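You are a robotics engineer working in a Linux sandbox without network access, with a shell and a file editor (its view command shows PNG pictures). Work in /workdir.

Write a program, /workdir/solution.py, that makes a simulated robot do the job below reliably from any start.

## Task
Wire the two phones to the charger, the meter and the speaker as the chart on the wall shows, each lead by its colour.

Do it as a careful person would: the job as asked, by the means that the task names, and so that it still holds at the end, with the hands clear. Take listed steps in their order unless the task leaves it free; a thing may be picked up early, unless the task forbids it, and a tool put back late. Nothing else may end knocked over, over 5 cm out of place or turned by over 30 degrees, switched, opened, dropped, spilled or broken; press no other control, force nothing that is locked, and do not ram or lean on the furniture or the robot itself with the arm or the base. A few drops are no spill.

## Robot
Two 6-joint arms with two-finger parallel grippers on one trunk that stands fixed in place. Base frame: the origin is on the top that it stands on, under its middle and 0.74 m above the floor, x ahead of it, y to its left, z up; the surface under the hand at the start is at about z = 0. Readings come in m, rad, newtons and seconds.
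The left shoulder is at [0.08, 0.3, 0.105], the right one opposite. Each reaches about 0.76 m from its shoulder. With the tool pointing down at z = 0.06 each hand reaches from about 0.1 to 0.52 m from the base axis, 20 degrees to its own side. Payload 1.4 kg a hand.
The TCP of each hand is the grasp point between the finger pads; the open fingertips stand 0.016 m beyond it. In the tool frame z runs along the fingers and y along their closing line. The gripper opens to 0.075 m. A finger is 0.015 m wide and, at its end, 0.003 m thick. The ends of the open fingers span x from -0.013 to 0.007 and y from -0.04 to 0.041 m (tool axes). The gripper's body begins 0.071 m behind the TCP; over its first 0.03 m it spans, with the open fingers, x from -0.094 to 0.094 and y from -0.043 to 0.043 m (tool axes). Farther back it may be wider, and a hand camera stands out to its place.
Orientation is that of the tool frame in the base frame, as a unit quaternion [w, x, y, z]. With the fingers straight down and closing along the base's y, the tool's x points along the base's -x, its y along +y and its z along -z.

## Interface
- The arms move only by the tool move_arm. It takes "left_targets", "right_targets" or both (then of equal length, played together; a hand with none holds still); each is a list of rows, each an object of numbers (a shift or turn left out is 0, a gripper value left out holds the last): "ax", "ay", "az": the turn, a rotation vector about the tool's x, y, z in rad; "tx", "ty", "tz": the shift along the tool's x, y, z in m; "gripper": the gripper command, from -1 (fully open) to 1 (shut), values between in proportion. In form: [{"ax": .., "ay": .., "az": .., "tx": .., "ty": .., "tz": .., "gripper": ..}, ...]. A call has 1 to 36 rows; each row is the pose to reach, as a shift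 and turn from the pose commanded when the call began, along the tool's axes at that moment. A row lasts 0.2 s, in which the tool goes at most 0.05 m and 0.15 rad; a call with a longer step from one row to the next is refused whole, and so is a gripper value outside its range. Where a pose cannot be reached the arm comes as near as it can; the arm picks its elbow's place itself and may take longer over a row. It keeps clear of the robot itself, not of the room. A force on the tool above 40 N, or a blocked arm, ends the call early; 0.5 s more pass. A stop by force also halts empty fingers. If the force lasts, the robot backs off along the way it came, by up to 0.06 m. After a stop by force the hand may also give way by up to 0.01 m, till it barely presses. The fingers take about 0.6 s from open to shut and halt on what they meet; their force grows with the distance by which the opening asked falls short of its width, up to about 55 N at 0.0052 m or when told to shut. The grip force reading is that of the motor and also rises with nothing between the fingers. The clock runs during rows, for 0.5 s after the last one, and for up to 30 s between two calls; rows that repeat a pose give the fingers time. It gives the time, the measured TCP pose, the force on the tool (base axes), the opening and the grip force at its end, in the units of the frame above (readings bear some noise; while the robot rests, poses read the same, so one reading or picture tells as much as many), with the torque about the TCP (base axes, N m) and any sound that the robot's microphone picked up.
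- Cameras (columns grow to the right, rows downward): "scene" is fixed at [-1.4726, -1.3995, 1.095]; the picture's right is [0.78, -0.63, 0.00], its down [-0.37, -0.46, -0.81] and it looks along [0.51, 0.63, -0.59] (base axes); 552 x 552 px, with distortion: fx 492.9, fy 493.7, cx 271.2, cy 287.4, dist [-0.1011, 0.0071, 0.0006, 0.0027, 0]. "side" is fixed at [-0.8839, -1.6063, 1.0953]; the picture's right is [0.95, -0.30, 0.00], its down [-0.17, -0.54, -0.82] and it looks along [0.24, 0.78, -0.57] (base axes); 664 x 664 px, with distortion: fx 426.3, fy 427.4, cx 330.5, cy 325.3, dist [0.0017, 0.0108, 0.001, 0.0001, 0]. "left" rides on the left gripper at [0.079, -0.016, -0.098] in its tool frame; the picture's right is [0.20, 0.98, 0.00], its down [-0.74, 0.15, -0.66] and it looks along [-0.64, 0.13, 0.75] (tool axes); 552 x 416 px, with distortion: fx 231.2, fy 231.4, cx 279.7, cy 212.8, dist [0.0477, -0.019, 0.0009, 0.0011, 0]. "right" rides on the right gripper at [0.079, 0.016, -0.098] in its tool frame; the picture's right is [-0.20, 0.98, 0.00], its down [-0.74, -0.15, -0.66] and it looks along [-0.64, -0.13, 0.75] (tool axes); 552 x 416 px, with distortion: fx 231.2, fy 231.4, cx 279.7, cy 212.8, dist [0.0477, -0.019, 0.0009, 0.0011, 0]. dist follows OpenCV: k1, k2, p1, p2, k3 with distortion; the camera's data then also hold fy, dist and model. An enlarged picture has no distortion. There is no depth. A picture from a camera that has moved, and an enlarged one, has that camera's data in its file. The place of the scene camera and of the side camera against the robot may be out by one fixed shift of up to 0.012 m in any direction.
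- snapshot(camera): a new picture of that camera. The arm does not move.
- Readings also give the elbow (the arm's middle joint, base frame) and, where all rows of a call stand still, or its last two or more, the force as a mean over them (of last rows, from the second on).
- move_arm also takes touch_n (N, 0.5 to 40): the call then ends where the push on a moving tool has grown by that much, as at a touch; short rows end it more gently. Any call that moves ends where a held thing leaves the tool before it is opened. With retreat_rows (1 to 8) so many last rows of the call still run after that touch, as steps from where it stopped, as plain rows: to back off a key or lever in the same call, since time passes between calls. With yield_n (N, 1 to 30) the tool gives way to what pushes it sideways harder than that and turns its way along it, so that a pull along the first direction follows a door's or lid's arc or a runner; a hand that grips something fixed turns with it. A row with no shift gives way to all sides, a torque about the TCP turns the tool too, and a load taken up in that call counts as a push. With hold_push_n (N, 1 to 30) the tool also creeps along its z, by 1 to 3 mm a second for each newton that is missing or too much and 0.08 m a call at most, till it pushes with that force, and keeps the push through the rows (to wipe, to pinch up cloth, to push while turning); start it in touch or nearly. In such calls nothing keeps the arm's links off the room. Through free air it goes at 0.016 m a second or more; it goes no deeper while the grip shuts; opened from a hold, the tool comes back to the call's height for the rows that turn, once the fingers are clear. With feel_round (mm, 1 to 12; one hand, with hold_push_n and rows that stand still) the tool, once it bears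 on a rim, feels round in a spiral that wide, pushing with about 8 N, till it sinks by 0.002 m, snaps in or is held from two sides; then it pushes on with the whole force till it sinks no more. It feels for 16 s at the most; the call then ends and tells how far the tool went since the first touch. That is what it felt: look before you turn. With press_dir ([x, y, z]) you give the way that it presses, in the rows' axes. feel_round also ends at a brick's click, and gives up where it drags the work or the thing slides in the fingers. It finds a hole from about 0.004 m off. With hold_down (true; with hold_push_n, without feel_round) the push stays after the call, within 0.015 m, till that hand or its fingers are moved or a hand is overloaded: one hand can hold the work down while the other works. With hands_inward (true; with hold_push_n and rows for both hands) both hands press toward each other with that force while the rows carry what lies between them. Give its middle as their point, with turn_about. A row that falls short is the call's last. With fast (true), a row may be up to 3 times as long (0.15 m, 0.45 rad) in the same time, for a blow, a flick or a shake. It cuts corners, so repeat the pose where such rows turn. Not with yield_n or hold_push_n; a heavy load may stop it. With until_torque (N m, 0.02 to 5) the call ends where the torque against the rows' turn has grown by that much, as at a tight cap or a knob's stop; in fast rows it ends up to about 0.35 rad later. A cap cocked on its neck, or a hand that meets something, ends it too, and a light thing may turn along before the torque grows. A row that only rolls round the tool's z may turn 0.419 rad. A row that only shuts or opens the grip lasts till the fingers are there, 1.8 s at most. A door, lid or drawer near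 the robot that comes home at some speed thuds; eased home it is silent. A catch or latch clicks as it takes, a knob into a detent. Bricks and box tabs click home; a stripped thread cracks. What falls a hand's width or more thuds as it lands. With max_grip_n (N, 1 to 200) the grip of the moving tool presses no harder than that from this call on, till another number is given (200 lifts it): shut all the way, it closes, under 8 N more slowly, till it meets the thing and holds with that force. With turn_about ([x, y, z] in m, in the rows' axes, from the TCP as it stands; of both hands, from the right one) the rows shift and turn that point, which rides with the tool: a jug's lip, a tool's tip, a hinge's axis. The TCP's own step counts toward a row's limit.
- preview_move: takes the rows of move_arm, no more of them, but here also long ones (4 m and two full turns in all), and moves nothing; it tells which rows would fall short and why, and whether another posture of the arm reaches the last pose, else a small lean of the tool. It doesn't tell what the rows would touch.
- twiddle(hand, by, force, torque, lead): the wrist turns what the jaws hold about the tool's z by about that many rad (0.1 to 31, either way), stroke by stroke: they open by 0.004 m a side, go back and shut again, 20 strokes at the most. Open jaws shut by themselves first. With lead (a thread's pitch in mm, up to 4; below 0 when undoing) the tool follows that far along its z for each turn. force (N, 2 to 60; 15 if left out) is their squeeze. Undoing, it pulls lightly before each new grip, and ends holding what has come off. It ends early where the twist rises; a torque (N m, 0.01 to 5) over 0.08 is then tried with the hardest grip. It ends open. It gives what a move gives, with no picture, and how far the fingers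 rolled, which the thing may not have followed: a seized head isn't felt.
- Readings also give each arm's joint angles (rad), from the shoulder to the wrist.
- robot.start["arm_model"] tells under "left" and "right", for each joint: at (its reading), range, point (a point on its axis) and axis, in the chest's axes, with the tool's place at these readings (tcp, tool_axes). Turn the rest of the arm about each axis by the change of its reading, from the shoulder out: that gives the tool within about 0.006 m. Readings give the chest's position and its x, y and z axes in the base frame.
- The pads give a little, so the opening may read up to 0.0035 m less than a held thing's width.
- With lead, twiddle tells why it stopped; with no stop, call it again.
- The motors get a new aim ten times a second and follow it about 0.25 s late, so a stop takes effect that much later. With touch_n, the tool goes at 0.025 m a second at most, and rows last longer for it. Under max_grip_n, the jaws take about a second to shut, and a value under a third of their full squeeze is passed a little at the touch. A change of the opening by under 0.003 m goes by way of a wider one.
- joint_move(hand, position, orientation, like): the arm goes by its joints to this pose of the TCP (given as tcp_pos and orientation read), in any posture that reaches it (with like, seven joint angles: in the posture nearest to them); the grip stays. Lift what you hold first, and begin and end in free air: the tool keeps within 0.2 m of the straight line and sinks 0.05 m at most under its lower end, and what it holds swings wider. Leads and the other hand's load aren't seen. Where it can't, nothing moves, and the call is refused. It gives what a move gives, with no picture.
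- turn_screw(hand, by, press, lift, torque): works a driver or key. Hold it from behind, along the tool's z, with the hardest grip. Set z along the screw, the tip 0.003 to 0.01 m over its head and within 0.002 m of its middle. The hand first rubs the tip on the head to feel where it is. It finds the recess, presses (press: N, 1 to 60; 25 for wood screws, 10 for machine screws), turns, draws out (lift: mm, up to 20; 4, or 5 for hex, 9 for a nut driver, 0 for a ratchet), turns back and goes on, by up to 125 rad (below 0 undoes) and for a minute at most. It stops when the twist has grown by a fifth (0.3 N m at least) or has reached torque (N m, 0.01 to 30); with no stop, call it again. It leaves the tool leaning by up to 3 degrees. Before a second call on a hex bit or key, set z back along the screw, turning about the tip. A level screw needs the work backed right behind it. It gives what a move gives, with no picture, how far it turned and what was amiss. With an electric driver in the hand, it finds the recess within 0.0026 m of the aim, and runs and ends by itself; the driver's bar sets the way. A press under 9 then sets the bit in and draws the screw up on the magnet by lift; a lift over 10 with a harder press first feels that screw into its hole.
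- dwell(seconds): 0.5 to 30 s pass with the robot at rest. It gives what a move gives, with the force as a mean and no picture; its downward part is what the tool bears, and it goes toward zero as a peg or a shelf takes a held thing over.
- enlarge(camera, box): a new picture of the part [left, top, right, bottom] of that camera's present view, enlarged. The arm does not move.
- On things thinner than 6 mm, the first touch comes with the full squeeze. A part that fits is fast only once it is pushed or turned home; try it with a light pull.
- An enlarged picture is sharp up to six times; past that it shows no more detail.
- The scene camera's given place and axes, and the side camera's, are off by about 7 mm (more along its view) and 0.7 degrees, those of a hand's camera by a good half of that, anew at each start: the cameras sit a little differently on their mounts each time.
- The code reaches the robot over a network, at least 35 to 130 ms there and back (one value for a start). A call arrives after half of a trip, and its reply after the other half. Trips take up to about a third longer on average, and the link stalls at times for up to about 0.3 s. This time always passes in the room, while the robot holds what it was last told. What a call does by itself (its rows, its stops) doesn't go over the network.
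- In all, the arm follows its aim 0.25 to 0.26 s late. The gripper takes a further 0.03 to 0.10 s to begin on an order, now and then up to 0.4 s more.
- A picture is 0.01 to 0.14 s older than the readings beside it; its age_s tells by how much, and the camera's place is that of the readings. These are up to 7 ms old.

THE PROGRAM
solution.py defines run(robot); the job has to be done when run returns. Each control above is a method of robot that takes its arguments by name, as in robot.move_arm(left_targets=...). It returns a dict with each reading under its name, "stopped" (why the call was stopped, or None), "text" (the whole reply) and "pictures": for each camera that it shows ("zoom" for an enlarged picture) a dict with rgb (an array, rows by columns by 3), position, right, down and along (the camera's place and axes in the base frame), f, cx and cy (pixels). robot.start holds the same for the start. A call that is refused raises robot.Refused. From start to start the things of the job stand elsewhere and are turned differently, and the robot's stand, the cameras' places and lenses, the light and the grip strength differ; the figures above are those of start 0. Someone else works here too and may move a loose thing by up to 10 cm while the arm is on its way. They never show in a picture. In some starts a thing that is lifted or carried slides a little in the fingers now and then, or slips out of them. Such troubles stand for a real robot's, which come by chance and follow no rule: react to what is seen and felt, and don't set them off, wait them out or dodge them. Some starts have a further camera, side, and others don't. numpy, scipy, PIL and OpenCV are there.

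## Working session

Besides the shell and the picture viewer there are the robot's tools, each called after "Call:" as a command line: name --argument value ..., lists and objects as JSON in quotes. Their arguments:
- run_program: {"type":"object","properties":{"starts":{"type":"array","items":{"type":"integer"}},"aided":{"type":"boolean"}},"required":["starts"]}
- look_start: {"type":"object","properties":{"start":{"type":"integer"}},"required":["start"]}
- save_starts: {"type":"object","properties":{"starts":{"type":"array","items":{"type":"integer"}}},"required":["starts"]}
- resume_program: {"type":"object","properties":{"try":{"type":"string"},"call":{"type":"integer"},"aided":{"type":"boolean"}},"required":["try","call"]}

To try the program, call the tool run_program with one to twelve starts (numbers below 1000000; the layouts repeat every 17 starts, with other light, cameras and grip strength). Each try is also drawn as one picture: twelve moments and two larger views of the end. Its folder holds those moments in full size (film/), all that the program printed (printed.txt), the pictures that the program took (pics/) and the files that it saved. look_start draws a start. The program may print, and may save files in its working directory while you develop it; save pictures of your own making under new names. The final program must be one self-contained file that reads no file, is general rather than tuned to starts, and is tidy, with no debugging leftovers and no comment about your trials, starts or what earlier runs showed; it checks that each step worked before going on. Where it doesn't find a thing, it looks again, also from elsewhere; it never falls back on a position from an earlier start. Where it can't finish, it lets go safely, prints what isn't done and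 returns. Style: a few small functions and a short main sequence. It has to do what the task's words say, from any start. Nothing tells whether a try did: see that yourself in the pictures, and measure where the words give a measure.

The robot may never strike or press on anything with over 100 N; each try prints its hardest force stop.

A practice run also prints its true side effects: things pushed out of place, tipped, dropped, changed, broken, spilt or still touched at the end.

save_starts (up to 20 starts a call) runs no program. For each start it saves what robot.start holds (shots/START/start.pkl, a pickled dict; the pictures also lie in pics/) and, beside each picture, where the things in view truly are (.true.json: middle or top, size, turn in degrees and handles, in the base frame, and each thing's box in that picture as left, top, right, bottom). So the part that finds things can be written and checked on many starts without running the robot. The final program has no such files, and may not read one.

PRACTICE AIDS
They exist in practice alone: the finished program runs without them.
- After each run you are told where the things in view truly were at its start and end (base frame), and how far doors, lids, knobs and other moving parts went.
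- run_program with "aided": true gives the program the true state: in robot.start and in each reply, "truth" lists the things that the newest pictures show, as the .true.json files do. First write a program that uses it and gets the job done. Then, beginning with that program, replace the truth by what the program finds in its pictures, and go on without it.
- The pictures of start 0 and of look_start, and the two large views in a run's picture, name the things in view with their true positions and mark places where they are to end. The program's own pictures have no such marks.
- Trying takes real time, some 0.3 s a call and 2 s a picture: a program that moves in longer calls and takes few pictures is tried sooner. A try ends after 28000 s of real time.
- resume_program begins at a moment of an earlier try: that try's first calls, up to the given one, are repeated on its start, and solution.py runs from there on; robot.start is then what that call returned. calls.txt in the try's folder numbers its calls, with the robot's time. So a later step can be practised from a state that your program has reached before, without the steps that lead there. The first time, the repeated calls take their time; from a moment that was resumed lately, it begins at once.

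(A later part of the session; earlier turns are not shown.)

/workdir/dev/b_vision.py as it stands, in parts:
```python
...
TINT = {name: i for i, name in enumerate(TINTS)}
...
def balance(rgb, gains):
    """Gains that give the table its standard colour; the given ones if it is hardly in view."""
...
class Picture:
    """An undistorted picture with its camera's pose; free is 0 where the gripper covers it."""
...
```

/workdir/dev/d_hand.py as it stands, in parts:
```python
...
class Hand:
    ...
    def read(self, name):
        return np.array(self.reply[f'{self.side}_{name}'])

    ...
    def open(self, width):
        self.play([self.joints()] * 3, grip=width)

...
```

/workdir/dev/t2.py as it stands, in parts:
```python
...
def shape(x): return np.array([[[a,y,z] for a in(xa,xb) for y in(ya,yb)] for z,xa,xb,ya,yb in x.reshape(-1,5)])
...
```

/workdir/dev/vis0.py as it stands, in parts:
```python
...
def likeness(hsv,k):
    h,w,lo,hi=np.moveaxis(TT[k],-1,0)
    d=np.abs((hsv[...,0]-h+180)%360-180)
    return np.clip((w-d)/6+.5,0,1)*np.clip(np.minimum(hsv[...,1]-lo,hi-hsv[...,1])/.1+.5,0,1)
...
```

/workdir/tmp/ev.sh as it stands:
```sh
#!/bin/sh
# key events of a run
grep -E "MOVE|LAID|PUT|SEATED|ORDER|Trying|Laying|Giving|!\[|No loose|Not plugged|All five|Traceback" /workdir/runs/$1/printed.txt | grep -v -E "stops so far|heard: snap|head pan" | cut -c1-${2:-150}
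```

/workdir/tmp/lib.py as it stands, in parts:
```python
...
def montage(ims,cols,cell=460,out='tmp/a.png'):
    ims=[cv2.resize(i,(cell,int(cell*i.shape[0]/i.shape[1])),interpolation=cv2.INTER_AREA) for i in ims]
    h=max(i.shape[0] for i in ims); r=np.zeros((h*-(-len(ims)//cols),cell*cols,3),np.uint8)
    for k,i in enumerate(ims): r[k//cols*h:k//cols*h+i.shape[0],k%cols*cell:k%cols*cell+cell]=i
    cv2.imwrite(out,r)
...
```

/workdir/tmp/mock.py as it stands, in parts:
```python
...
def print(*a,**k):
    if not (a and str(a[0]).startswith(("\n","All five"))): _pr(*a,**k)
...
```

```bash
cd /workdir && ls runs/030_start49 | head -60 | tr '\n' ' '; sh tmp/ev.sh 030_start49 | head -40; grep -n "examine black" runs/030_start49/printed.txt | head -60
```

```text
calls.txt d031_chart.jpg d033_over.jpg d035_over.jpg d038_over.jpg d041_over.jpg d042_examine.jpg d043_examine.jpg d045_examine.jpg d049_shut.jpg d060_over.jpg d062_over.jpg d065_over.jpg d068_over.jpg d069_examine.jpg d070_examine.jpg d071_examine.jpg d072_examine.jpg d074_over.jpg d075_examine.jpg d077_over.jpg d078_examine.jpg d079_examine.jpg d080_examine.jpg d082_over.jpg d083_examine.jpg d084_examine.jpg d085_examine.jpg d087_examine.jpg d091_over.jpg d092_examine.jpg d093_examine.jpg d094_examine.jpg d096_over.jpg d097_examine.jpg d099_over.jpg d100_examine.jpg d101_examine.jpg d102_examine.jpg d104_over.jpg d105_examine.jpg d106_examine.jpg d108_cable.jpg d112_shut.jpg d118_over.jpg d119_examine.jpg d120_examine.jpg d121_examine.jpg d122_examine.jpg d124_over.jpg d125_examine.jpg d126_examine.jpg d128_examine.jpg d132_shut.jpg d143_over.jpg d144_examine.jpg d145_examine.jpg d147_examine.jpg d151_shut.jpg d154_held.jpg [38] ORDER black {'black': ['orange'], 'blue': ['orange', 'red'], 'orange': ['purple',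 'red'], 'purple': ['blue'], 'red': ['black', 'orange']}
[43] MOVE orange meter IN (13, 8) [-80.9 38.2 3.8 | 0.0 0.7 -21.0] False left 22 0 cost 0.93 [-100.  310.] 63.3
[50] LAID -1 [-120.  390.]
[54] PUT [-120.  310.    4.] 0 0.0
[65] ORDER black {'black': [], 'blue': ['red'], 'orange': ['purple', 'red'], 'purple': ['blue'], 'red': []}
[85] MOVE black speaker AUX (10, 10) [-90.4 233.2 4.8 | 0.7 -0.1 72.0] False left 22 0 cost 0.96 [  0. 155.] 131.3
Trying again: one black plug is no longer where it was
[106] MOVE black speaker AUX (4, 4) [-108.5 178.3 2.0 | 0.0 0.0 60.0] False left 5 0 cost 2.34 None 154.9
[112] PUT [-120.  230.    4.] 40 0.004
[126] MOVE black speaker AUX (10, 10) [-111.1 236.9 4.7 | -0.3 -1.1 37.3] False left 22 0 cost 0.96 [  0. 155.] 179.7
[133] LAID 1 [-120.   70.]
[137] PUT [-120.  150.    4.] 0 0.0
[145] MOVE black speaker AUX (10, 10) [-103.9 148.7 5.4 | -3.0 0.7 -11.3] True left 40 0 cost 0.13 None 219.4
[173] SEATED speaker AUX
[178] MOVE black white phone jack (10, 10) [-94.7 62.1 5.4 | 1.0 -2.0 -33.6] True left 40 0 cost 0.13 None 260.8
[210] SEATED white phone jack
[219] ORDER red {'blue': ['red'], 'orange': ['purple', 'red'], 'purple': ['blue'], 'red': []}
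[223] MOVE red charger 5 V (11, 11) [-97.2 -84.6 4.5 | 0.6 1.4 -10.6] False left 22 0 cost 1.08 [0. 2.] 316.1
[231] LAID -1 [-110.   60.]
[235] PUT [-120.    0.    4.] 0 0.048
[243] MOVE red charger 5 V (11, 11) [-105.5 4.4 4.2 | -0.8 0.3 11.7] False left 22 0 cost 1.10 [0. 2.] 374.6
[250] LAID -1 [-170.   60.]
[254] PUT [-120.  -40.    4.] 0 0.032
[262] MOVE red charger 5 V (11, 11) [-132.3 -63.0 8.0 | 43.7 -10.1 -40.5] False left 22 0 cost 1.12 [0. 2.] 419.4
Trying again: the fingers do not close on one red plug alone
[275] MOVE red speaker 5 V (11, 11) [-187.3 80.9 3.2 | -1.1 0.4 100.5] False right 22 0 cost 1.29 [ 0.   99.36] 331.8
[283] LAID 1 [-110.   40.]
[287] PUT [-120.  130.    4.] 40 0.09
[296] MOVE red speaker 5 V (11, 11) [-101.9 133.1 4.3 | 5.5 3.6 5.4] True left 40 0 cost 0.03 None 499.5
[322] SEATED speaker 5 V
[327] MOVE red charger 5 V (11, 11) [-176.7 37.5 5.8 | -0.2 4.6 -122.1] True left 40 0 cost 0.13 None 541.5
Laying a plug down again: one red plug has shifted in the fingers
[336] PUT [-80. 270.   4.] 0 0.087
[343] MOVE red charger 5 V (11, 11) [-57.3 287.4 7.8 | 23.1 6.7 32.4] True left 40 0 cost 0.13 None 574.2
[371] SEATED charger 5 V
[380] ORDER blue {'blue': [], 'orange': ['purple'], 'purple': ['blue']}
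[384] MOVE blue white phone USB (13, 8) [-50.2 -268.4 3.5 | 1.7 0.7 -29.7] False right 22 0 cost 1.09 [ 0. 70.] 630.0
[391] LAID 1 [-120.  -10.]
[395] PUT [-160.   40.    4.] 0 0.058
[403] MOVE blue charger 1 (16, 9) [-136.3 5.2 3.1 | 0.2 1.5 -5.7] True right 40 0 cost -0.00 None 675.0
55:[69]   examine black (10, 10) 0 0 [-99.4 297.4 7.0 | -6.0 -4.3 4.1] 0.38
56:[69]   examine black (10, 10) 0 22 [-101.2 296.4 8.8 | -4.3 9.1 13.7] 0.62
57:[69]   examine black (10, 10) 30 5 [-100.8 295.8 8.4 | 25.8 3.2 9.4] 0.56
58:[69]   examine black (10, 10) -30 5 [-102.0 296.0 9.5 | -29.1 1.9 10.1] 0.42
59:[70]   examine black (10, 10) 0 0 [-84.7 238.1 3.4 | -12.6 -5.9 71.9] 0.51
60:[70]   examine black (10, 10) 0 22 [-88.9 234.5 10.0 | -32.9 4.4 65.2] 0.62
61:[70]   examine black (10, 10) 30 5 [-86.2 238.6 6.1 | 41.9 31.9 70.6] 0.54
62:[70]   examine black (10, 10) -30 5 [-87.7 235.9 8.7 | -24.0 -12.5 69.9] 0.44
63:[71]   examine black (10, 10) 0 0 [-101.3 190.0 6.8 | -0.1 -4.3 63.7] 0.3
64:[71]   examine black (10, 10) 0 22 [-101.8 189.5 7.4 | -5.7 13.8 55.9] 0.37
65:[71]   examine black (10, 10) 30 5 [-102.8 188.0 8.7 | 28.4 15.0 61.8] 0.34
66:[71]   examine black (10, 10) -30 5 [-100.0 192.2 4.3 | -27.0 -2.9 54.4] 0.48
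67:[72]   examine black (10, 10) 0 0 [-165.6 350.3 3.8 | 7.6 3.0 -174.7] 0.41
68:[72]   examine black (10, 10) 0 22 [-166.0 349.1 5.3 | -29.1 -10.9 174.1] 0.42
69:[72]   examine black (10, 10) 30 5 [-166.3 349.4 4.6 | -21.4 47.0 165.8] 0.4
70:[72]   examine black (10, 10) -30 5 [-166.6 347.5 5.4 | 11.0 49.3 -167.2] 0.5
72:[75]   examine black (10, 10) 0 0 [-100.9 297.3 6.5 | -7.0 -2.9 7.9] 0.55
73:[75]   examine black (10, 10) 0 22 [-103.2 296.0 8.5 | -3.7 11.5 15.1] 0.58
74:[75]   examine black (10, 10) 30 5 [-102.2 295.4 7.7 | 26.0 0.4 8.7] 0.49
75:[75]   examine black (10, 10) -30 5 [-102.2 297.6 5.6 | -32.0 3.9 14.9] 0.68
77:[78]   examine black (10, 10) 0 0 [-107.7 354.2 4.1 | 4.3 5.2 1.9] 0.32
78:[78]   examine black (10, 10) 0 22 [-111.7 357.3 7.2 | 3.8 16.1 18.2] 0.38
79:[78]   examine black (10, 10) 30 5 [-109.5 356.4 8.9 | 34.5 6.2 16.3] 0.37
80:[78]   examine black (10, 10) -30 5 [-111.3 354.7 9.0 | -36.7 6.9 18.9] 0.41
81:[79]   examine black (10, 10) 0 0 [-46.4 159.0 6.3 | 2.4 -5.2 57.3] 0.36
82:[79]   examine black (10, 10) 0 22 [-48.0 151.9 7.8 | -10.0 13.7 56.2] 0.22
83:[79]   examine black (10, 10) 30 5 [-48.2 154.4 7.1 | 33.0 29.0 62.5] 0.38
84:[79]   examine black (10, 10) -30 5 [-47.0 152.8 8.4 | -26.8 -15.0 58.0] 0.24
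85:[80]   examine black (10, 10) 0 0 [-91.6 238.7 7.1 | 1.9 2.9 70.8] 0.61
86:[80]   examine black (10, 10) 0 22 [-85.2 239.6 9.7 | -6.7 12.1 61.2] 0.3
87:[80]   examine black (10, 10) 30 5 [-93.0 242.9 10.9 | 16.1 14.7 67.1] 0.59
88:[80]   examine black (10, 10) -30 5 [-83.8 240.7 6.6 | -30.1 -14.9 66.9] 0.32
90:[83]   examine black (10, 10) 0 0 [-102.2 189.0 4.8 | -2.5 0.1 62.3] 0.37
91:[83]   examine black (10, 10) 0 22 [-103.9 187.2 5.4 | -11.1 19.9 56.6] 0.42
92:[83]   examine black (10, 10) 30 5 [-102.1 186.3 7.4 | 27.9 17.5 60.7] 0.31
93:[83]   examine black (10, 10) -30 5 [-102.7 185.8 7.1 | -30.9 -14.7 60.6] 0.36
94:[84]   examine black (10, 10) 0 0 [-90.4 233.2 4.8 | 0.7 -0.1 72.0] 0.99
95:[85]   examine black (10, 10) 0 0 [-148.4 117.6 4.8 | 3.3 -8.8 -123.7] 0.46
96:[85]   examine black (10, 10) 0 22 [-147.6 119.4 5.7 | 23.4 7.8 -118.1] 0.52
97:[85]   examine black (10, 10) 30 5 [-147.7 114.1 5.1 | 24.5 -29.0 -122.5] 0.28
98:[85]   examine black (10, 10) -30 5 [-144.0 118.2 5.8 | -2.3 40.3 -112.4] 0.26
103:[87]   examine black (10, 10) 0 0 [-85.3 239.1 7.7 | 4.7 1.5 62.1] 0.36
104:[87]   examine black (10, 10) 0 22 [-85.3 240.8 4.2 | -9.4 20.2 63.0] 0.34
105:[87]   examine black (10, 10) 30 5 [-86.7 239.1 6.8 | 15.4 20.8 64.0] 0.24
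106:[87]   examine black (10, 10) -30 5 [-83.7 241.3 6.3 | -26.8 -11.7 61.6] 0.29
109:[92]   examine black (10, 10) 0 0 [-100.4 297.4 7.2 | -8.7 -4.9 7.6] 0.53
110:[92]   examine black (10, 10) 0 22 [-102.8 296.0 9.2 | -2.3 12.1 14.8] 0.59
111:[92]   examine black (10, 10) 30 5 [-101.6 296.0 7.6 | 25.0 5.1 9.7] 0.53
112:[92]   examine black (10, 10) -30 5 [-104.1 295.6 10.3 | -28.4 4.7 13.4] 0.48
113:[93]   examine black (10, 10) 0 0 [-100.9 191.5 6.8 | 0.8 -4.0 64.1] 0.31
114:[93]   examine black (10, 10) 0 22 [-99.3 188.4 6.0 | -8.3 18.6 50.4] 0.35
115:[93]   examine black (10, 10) 30 5 [-102.1 190.4 8.3 | 27.7 16.0 61.3] 0.36
116:[93]   examine black (10, 10) -30 5 [-100.3 192.5 3.8 | -27.5 -6.1 54.5] 0.51
117:[94]   examine black (10, 10) 0 0 [-90.2 239.8 7.3 | 5.4 -3.6 74.9] 0.54
118:[94]   examine black (10, 10) 0 22 [-86.2 236.5 8.4 | -10.6 10.0 65.1] 0.46
119:[94]   examine black (10, 10) 30 5 [-91.0 240.0 8.8 | 32.6 15.7 75.6] 0.57
120:[94]   examine black (10, 10) -30 5 [-87.5 236.4 6.8 | -26.5 -11.6 71.3] 0.45
122:[97]   examine black (10, 10) 0 0 [-99.9 298.3 5.2 | -10.4 0.1 9.9] 0.54
123:[97]   examine black (10, 10) 0 22 [-103.3 296.1 8.6 | -2.7 11.9 14.6] 0.57
124:[97]   examine black (10, 10) 30 5 [-102.3 295.7 7.8 | 25.3 0.7 8.7] 0.56
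```

```bash
cd /workdir && cat tmp/lib.py; cat > tmp/dark.py <<'EOF'
import sys,glob,cv2,numpy as np
def load(f):
    im=cv2.imread(f)[:,:,::-1].astype(np.float32)/255
    return im**(1/.8)
import matplotlib
EOF
python3 -c "import matplotlib; print(matplotlib.__version__)"; ls shots/0; ls shots/0/pics; find runs -name log.pkl | head -30; df -h /workdir | tail -1
```

```text
import sys,os; os.chdir('/workdir')
FILES=[f for f in ('a_geom.py','b_vision.py','c_things.py','d_hand.py','e_find.py','f_handle.py','g_job.py') if os.path.exists('dev/'+f)]
src='def run(r):pass\n'+''.join(open('dev/'+f).read() for f in FILES)+'\nREPLAY=()\n'+open('dev/hook.py').read()
open('tmp/_all.py','w').write(src)
exec(compile(src,'tmp/_all.py','exec'))
class Fake:
    def __init__(s,start): s.start=start
def montage(ims,cols,cell=460,out='tmp/a.png'):
    ims=[cv2.resize(i,(cell,int(cell*i.shape[0]/i.shape[1])),interpolation=cv2.INTER_AREA) for i in ims]
    h=max(i.shape[0] for i in ims); r=np.zeros((h*-(-len(ims)//cols),cell*cols,3),np.uint8)
    for k,i in enumerate(ims): r[k//cols*h:k//cols*h+i.shape[0],k%cols*cell:k%cols*cell+cell]=i
    cv2.imwrite(out,r)
def load_fits(run):
    start,log=pickle.load(open(run+'/log.pkl','rb')); fits=pickle.load(open(run+'/fits.pkl','rb'))
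    def pic(f):
        shot=dict(log[f['n']-1][2]['pictures']['zoom']); shot['rgb']=cv2.imdecode(shot['rgb'],1)
        p=Picture(shot,f['pose'].copy(),f['gains']); p.free=np.unpackbits(f['free'])[:p.free.size].reshape(p.free.shape).astype(np.float32); return p
    return fits,pic
def load_shown(run,*names):
    start,log=pickle.load(open('runs/'+run+'/log.pkl','rb')); out=[]
    for f in pickle.load(open('runs/'+run+'/shown.pkl','rb')):
        if f['name'] in names:
            shot=dict(log[f['n']-1][2]['pictures']['zoom']); shot['rgb']=cv2.imdecode(shot['rgb'],1)
            p=Picture(shot,f['pose'].copy(),f['gains']); p.free=np.unpackbits(f['free'])[:p.free.size].reshape(p.free.shape).astype(np.float32); p.n=f['n']; p.info=f; p.run=run; out.append(p)
    return out
pics
start.pkl
000_left.json
000_left.png
000_left.true.json
000_right.json
000_right.png
000_right.true.json
000_scene.json
000_scene.png
000_scene.true.json
000_side.json
000_side.png
000_side.true.json
runs/015_start0/log.pkl
runs/005_start1/log.pkl
runs/017_start25/log.pkl
runs/016_start27/log.pkl
runs/016_start18/log.pkl
runs/016_start26/log.pkl
runs/005_start7/log.pkl
runs/017_start33/log.pkl
runs/008_start0/log.pkl
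runs/005_start15/log.pkl
runs/026_start76/log.pkl
runs/021_start16/log.pkl
runs/005_start6/log.pkl
runs/016_start31/log.pkl
runs/016_start32/log.pkl
runs/006_start0/log.pkl
runs/016_start33/log.pkl
runs/021_start12/log.pkl
runs/009_start0/log.pkl
runs/016_start25/log.pkl
runs/011_start0/log.pkl
runs/018_start5/log.pkl
runs/018_start13/log.pkl
runs/018_start6/log.pkl
runs/005_start11/log.pkl
runs/016_start20/log.pkl
runs/016_start29/log.pkl
runs/010_start0/log.pkl
runs/017_start24/log.pkl
runs/004_start0/log.pkl
/dev/vda        252G  3.1G   79G   4% /Traceback (most recent call last):
  File "<string>", line 1, in <module>
    import matplotlib; print(matplotlib.__version__)
    ^^^^^^^^^^^^^^^^^
ModuleNotFoundError: No module named 'matplotlib'
```

```bash
cd /workdir && cat > tmp/dark.py <<'EOF'
import sys,glob,cv2,numpy as np,re
def load(f):
    im=cv2.imread(f)[:,:,::-1].astype(np.float32)/255
    return im**(1/.8)
def old(hsv):
    room=np.minimum(.4-hsv[...,1],2*(.25-hsv[...,2])); return np.clip(room/.1+.5,0,1)
def new(hsv,s=.25):
    room=np.minimum(s-hsv[...,1],2*(.25-hsv[...,2])); return np.clip(room/.1+.5,0,1)
ims=[]
for f in sys.argv[1:]:
    im=load(f); hsv=cv2.cvtColor(im,cv2.COLOR_RGB2HSV)
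    g=(im[...,1]-(im[...,0]+im[...,2])/2)/(im[...,1]+1e-3)
    a=cv2.imread(f)
    row=[np.uint8(np.clip((a/255.)**.6*255,0,255))]+[cv2.cvtColor(np.uint8(np.clip(m,0,1)*255),cv2.COLOR_GRAY2BGR) for m in (old(hsv),hsv[...,1]*2,g*2+.25)]
    ims.append(np.hstack([cv2.resize(r,(340,257),interpolation=cv2.INTER_AREA) for r in row]))
cv2.imwrite('tmp/a.png',np.vstack(ims))
EOF
R=runs/030_start49; python3 tmp/dark.py $R/d068_over.jpg $R/d070_examine.jpg $R/d075_examine.jpg $R/d087_examine.jpg $R/d124_over.jpg
```

```text
(no output)
```

View /workdir/tmp/a.png

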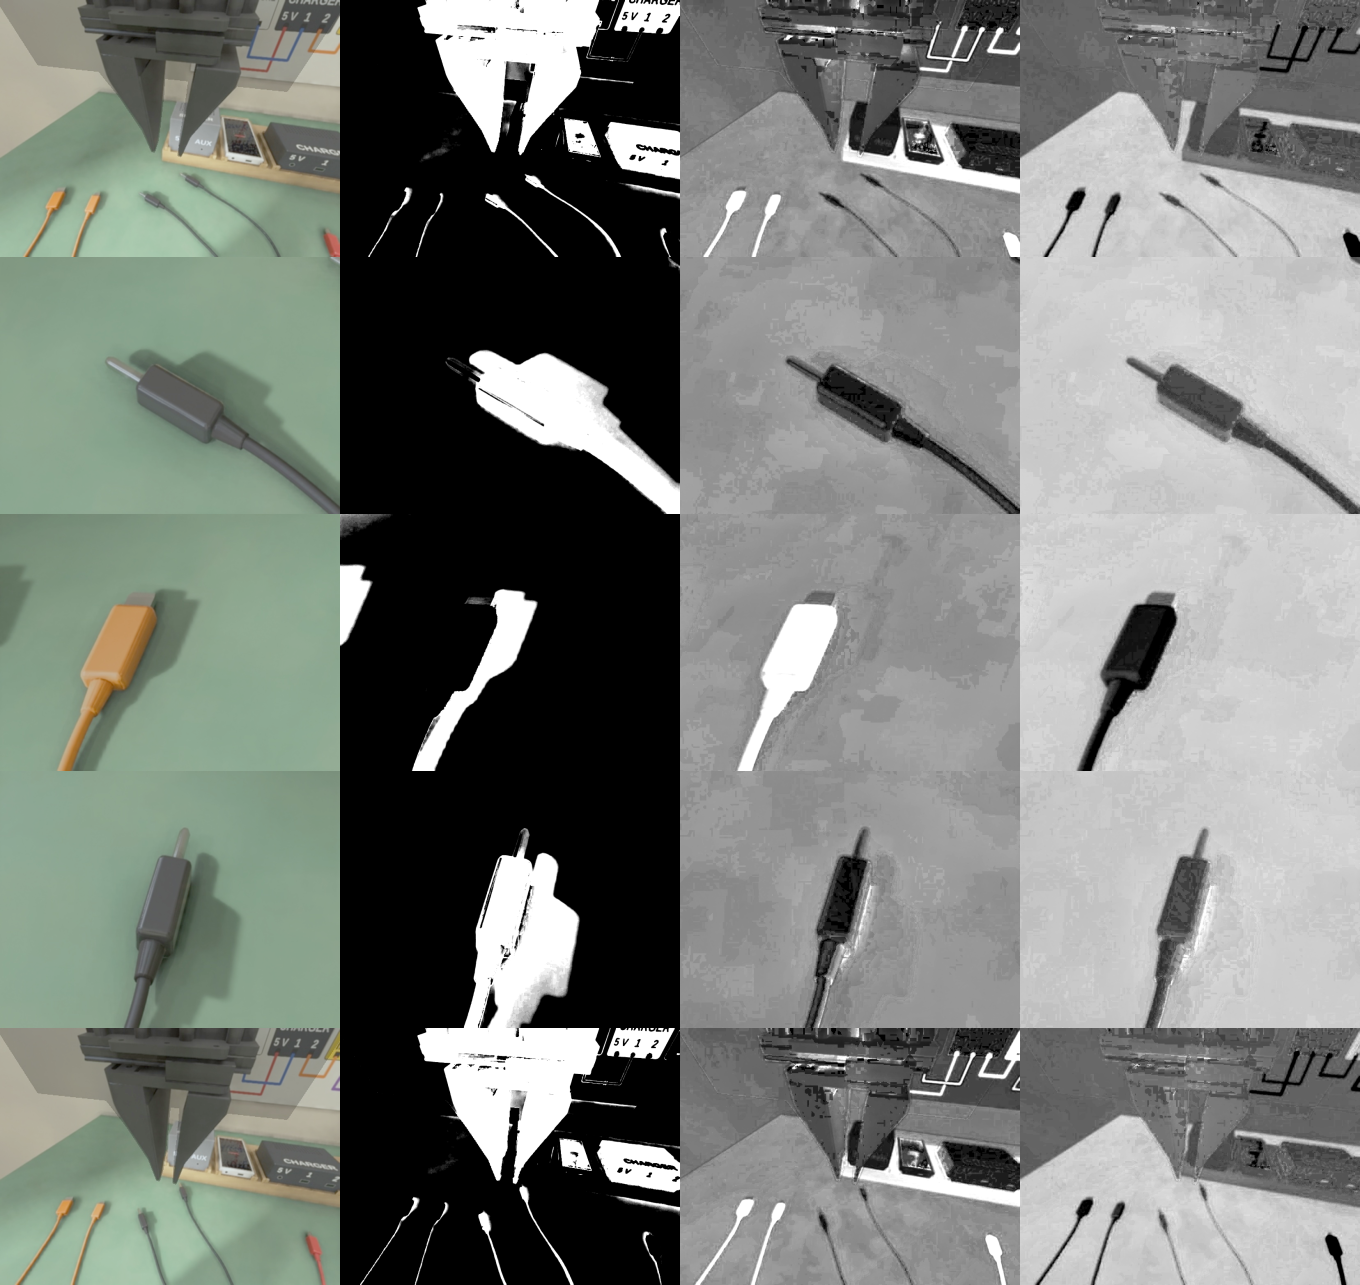

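```bash
cd /workdir && cat > tmp/dark2.py <<'EOF'
import sys,glob,cv2,numpy as np,re,os
def load(f):
    im=cv2.imread(f)[:,:,::-1].astype(np.float32)/255
    return im**(1/.8)
def new(hsv,s=.25):
    room=np.minimum(s-hsv[...,1],2*(.25-hsv[...,2])); return np.clip(room/.1+.5,0,1)
ims=[]
for r in sorted(glob.glob('runs/02[3-9]*')+glob.glob('runs/03*')):
    t=open(r+'/printed.txt').read()
    m=re.findall(r'\[(\d+)\]   examine black .* (0\.9\d|1\.0)\n',t)
    if not m: continue
    n=int(m[0][0]); f=r+'/d%03d_examine.jpg'%n
    if sys.argv[1]=='over':
        while not os.path.exists(f:=r+'/d%03d_over.jpg'%n): n-=1
    if not os.path.exists(f): continue
    im=load(f); hsv=cv2.cvtColor(im,cv2.COLOR_RGB2HSV)
    tab=hsv[(abs(hsv[...,0]-122)<25)&(hsv[...,2]>.28)]
    print(r,np.percentile(tab[:,1],[2,50,98]).round(2))
    a=cv2.imread(f)
    row=[np.uint8(np.clip((a/255.)**.6*255,0,255))]+[cv2.cvtColor(np.uint8(np.clip(m,0,1)*255),cv2.COLOR_GRAY2BGR) for m in (new(hsv,float(sys.argv[2])),)]
    ims.append(np.hstack([cv2.resize(r,(232,175),interpolation=cv2.INTER_AREA) for r in row]))
while len(ims)%3: ims.append(ims[0]*0)
cv2.imwrite('tmp/a.png',np.vstack([np.hstack(ims[i:i+3]) for i in range(0,min(len(ims),24),3)]))
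EOF
python3 tmp/dark2.py ex .21
```

```text
runs/023_start34 [0.27 0.29 0.32]
runs/023_start42 [0.25 0.29 0.32]
runs/023_start58 [0.25 0.28 0.31]
runs/023_start63 [0.26 0.3  0.33]
runs/024_start50 [0.25 0.28 0.31]
runs/024_start59 [0.25 0.28 0.31]
runs/024_start75 [0.26 0.28 0.31]
runs/024_start80 [0.26 0.3  0.33]
runs/025_start76 [0.25 0.29 0.31]
runs/025_start85 [0.25 0.29 0.31]
runs/025_start92 [0.25 0.29 0.32]
runs/025_start97 [0.26 0.3  0.33]
runs/028_start35 [0.26 0.29 0.32]
runs/028_start37 [0.25 0.29 0.32]
runs/028_start48 [0.27 0.29 0.33]
runs/028_start93 [0.25 0.29 0.32]
runs/029_start19 [0.26 0.29 0.32]
runs/029_start22 [0.26 0.29 0.32]
runs/029_start28 [0.25 0.28 0.31]
runs/029_start52 [0.28 0.3  0.32]
runs/030_start30 [0.25 0.29 0.32]
runs/030_start38 [0.28 0.31 0.33]
runs/030_start43 [0.26 0.29 0.32]
runs/030_start49 [0.26 0.29 0.33]
```

View /workdir/tmp/a.png

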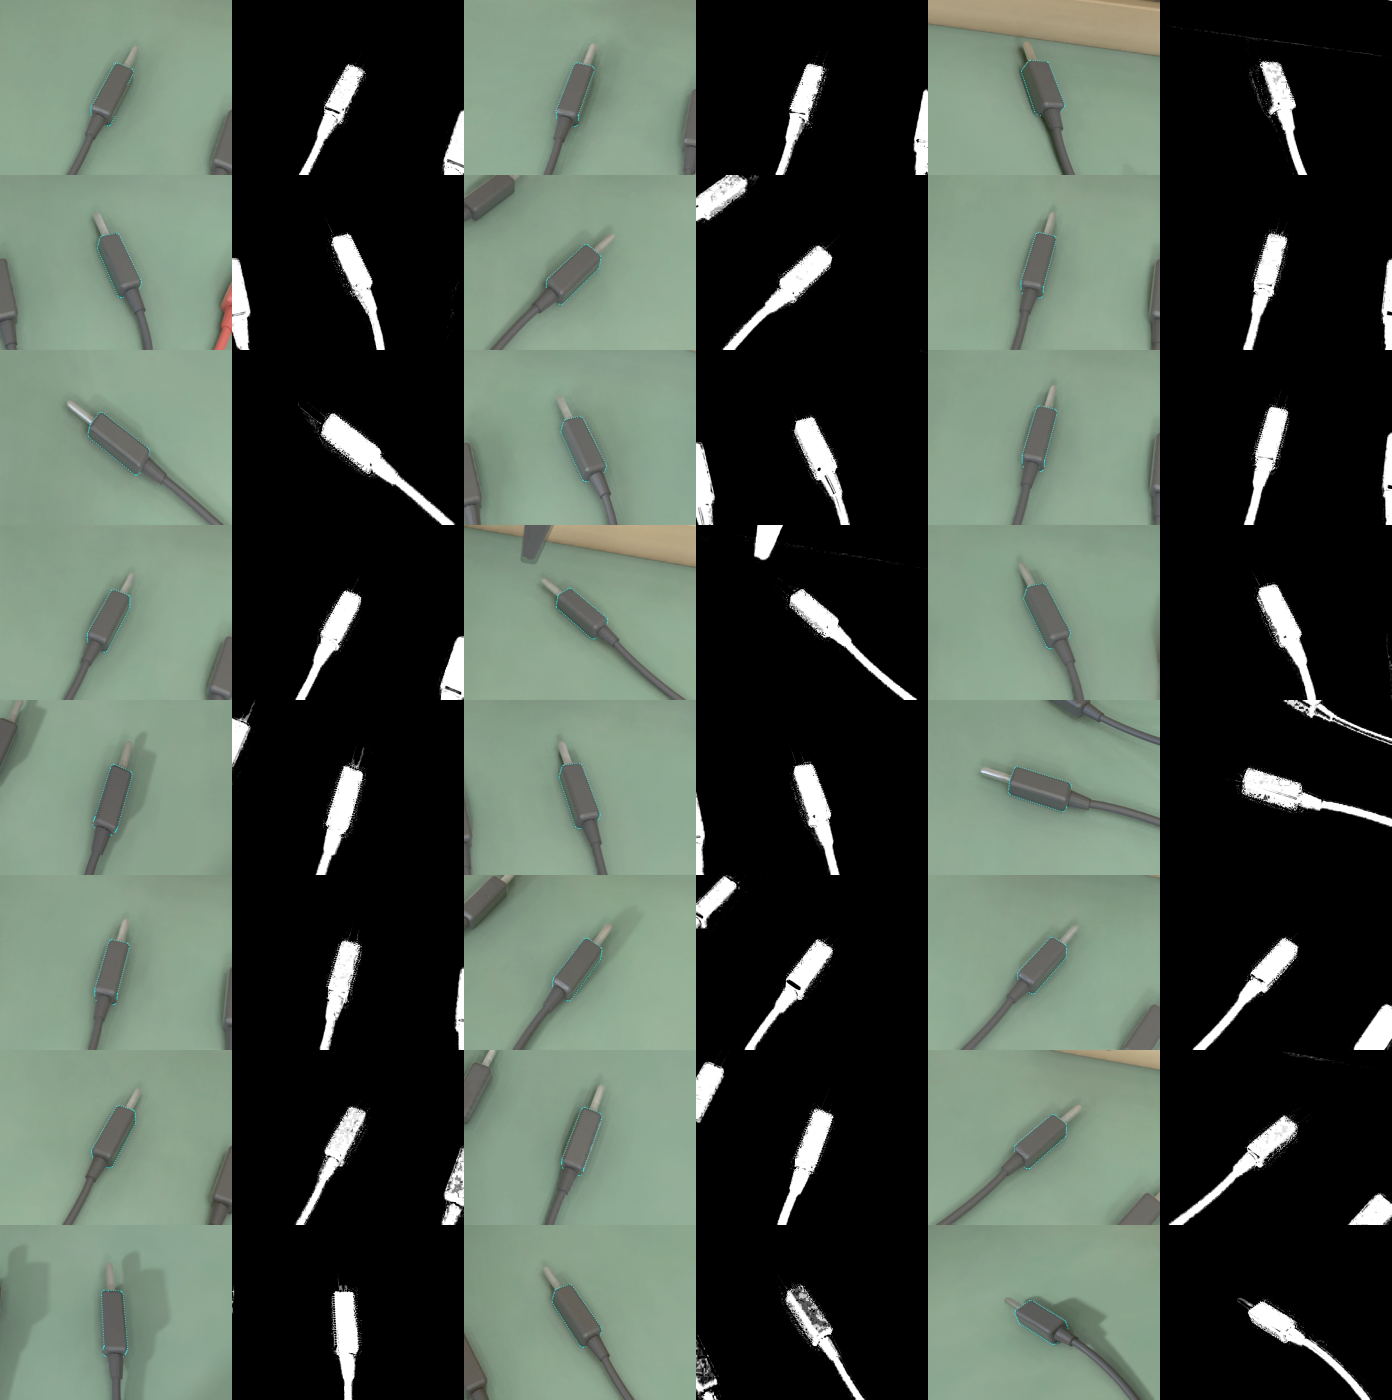

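```bash
cd /workdir && ls runs/*/shown.pkl; for r in $(find runs -name log.pkl); do echo -n "$r $(du -m $r | cut -f1); "; done; cat > tmp/dark3.py <<'EOF'
exec(open('/workdir/tmp/lib.py').read())
import glob
ims=[]
for r in sorted(glob.glob('runs/01[6-9]*')+glob.glob('runs/02*')):
    if not os.path.exists(r+'/log.pkl'): continue
    fs=sorted(glob.glob(r+'/d*_over.jpg'))
    if not fs: continue
    try: start,log=pickle.load(open(r+'/log.pkl','rb'))
    except Exception as e: print(r,e); continue
    best=None
    for f in fs[:6]:
        n=int(os.path.basename(f)[1:4])
        if n>len(log): continue
        name,k,rep=log[n-1]
        if name!='enlarge': continue
        shot=dict(rep['pictures']['zoom']); shot['rgb']=cv2.imdecode(shot['rgb'],1)
        if k['camera'] not in start['pictures']: continue
        g=balance(shot['rgb'],balance(start['pictures'][k['camera']]['rgb'],None))
        p=Picture(shot,np.eye(4),g)
        a=likeness(p.hsv,TINT['black']); b=a*(1-likeness(p.hsv,TINT['green']))
        h=int(a.shape[0]*.42)
        s=b[:h].sum()
        if best is None or s>best[0]: best=s,np.hstack([np.rot90(x[:h],2) for x in (np.uint8(np.clip(p.rgb,0,1)**.6*255)[:,:,::-1],cv2.cvtColor(np.uint8(a*255),8),cv2.cvtColor(np.uint8(b*255),8))])
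    if best: ims.append(best[1]); print(r)
montage(ims[:9],1,1380)
EOF
python3 tmp/dark3.py
```

```text
runs/014_start0/shown.pkl
runs/014_start10/shown.pkl
runs/014_start2/shown.pkl
runs/014_start4/shown.pkl
runs/016_start17/shown.pkl
runs/016_start18/shown.pkl
runs/016_start20/shown.pkl
runs/016_start21/shown.pkl
runs/016_start24/shown.pkl
runs/016_start25/shown.pkl
runs/016_start26/shown.pkl
runs/016_start27/shown.pkl
runs/016_start29/shown.pkl
runs/016_start31/shown.pkl
runs/016_start32/shown.pkl
runs/016_start33/shown.pkl
runs/017_start17/shown.pkl
runs/017_start24/shown.pkl
runs/017_start25/shown.pkl
runs/017_start33/shown.pkl
runs/018_start13/shown.pkl
runs/018_start5/shown.pkl
runs/018_start6/shown.pkl
runs/018_start9/shown.pkl
runs/019_start0/shown.pkl
runs/019_start10/shown.pkl
runs/020_start12/shown.pkl
runs/020_start16/shown.pkl
runs/020_start8/shown.pkl
runs/022_start41/shown.pkl
runs/022_start46/shown.pkl
runs/023_start34/shown.pkl
runs/023_start42/shown.pkl
runs/023_start63/shown.pkl
runs/015_start0/log.pkl 4; runs/005_start1/log.pkl 8; runs/017_start25/log.pkl 22; runs/016_start27/log.pkl 10; runs/016_start18/log.pkl 10; runs/016_start26/log.pkl 10; runs/005_start7/log.pkl 8; runs/017_start33/log.pkl 22; runs/008_start0/log.pkl 8; runs/005_start15/log.pkl 8; runs/026_start76/log.pkl 27; runs/021_start16/log.pkl 18; runs/005_start6/log.pkl 8; runs/016_start31/log.pkl 10; runs/016_start32/log.pkl 10; runs/006_start0/log.pkl 16; runs/016_start33/log.pkl 10; runs/021_start12/log.pkl 18; runs/009_start0/log.pkl 9; runs/016_start25/log.pkl 10; runs/011_start0/log.pkl 38; runs/018_start5/log.pkl 10; runs/018_start13/log.pkl 10; runs/018_start6/log.pkl 16; runs/005_start11/log.pkl 8; runs/016_start20/log.pkl 10; runs/016_start29/log.pkl 9; runs/010_start0/log.pkl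 29; runs/017_start24/log.pkl 23; runs/004_start0/log.pkl 16; runs/016_start21/log.pkl 10; runs/018_start9/log.pkl 25; runs/005_start12/log.pkl 8; runs/027_start76/log.pkl 20; runs/005_start2/log.pkl 8; runs/016_start24/log.pkl 10; runs/017_start17/log.pkl 14; runs/005_start10/log.pkl 8; runs/016_start17/log.pkl 10; runs/013_start0/log.pkl 19; runs/016_start17
runs/016_start18
runs/016_start20
runs/016_start21
runs/016_start24
runs/016_start25
runs/016_start26
runs/016_start27
runs/016_start29
runs/016_start31
runs/016_start32
runs/016_start33
runs/017_start17
runs/017_start24
runs/017_start25
runs/017_start33
runs/018_start13
runs/018_start5
runs/018_start6
runs/018_start9
runs/021_start12
runs/021_start16
runs/026_start76
runs/027_start76
```

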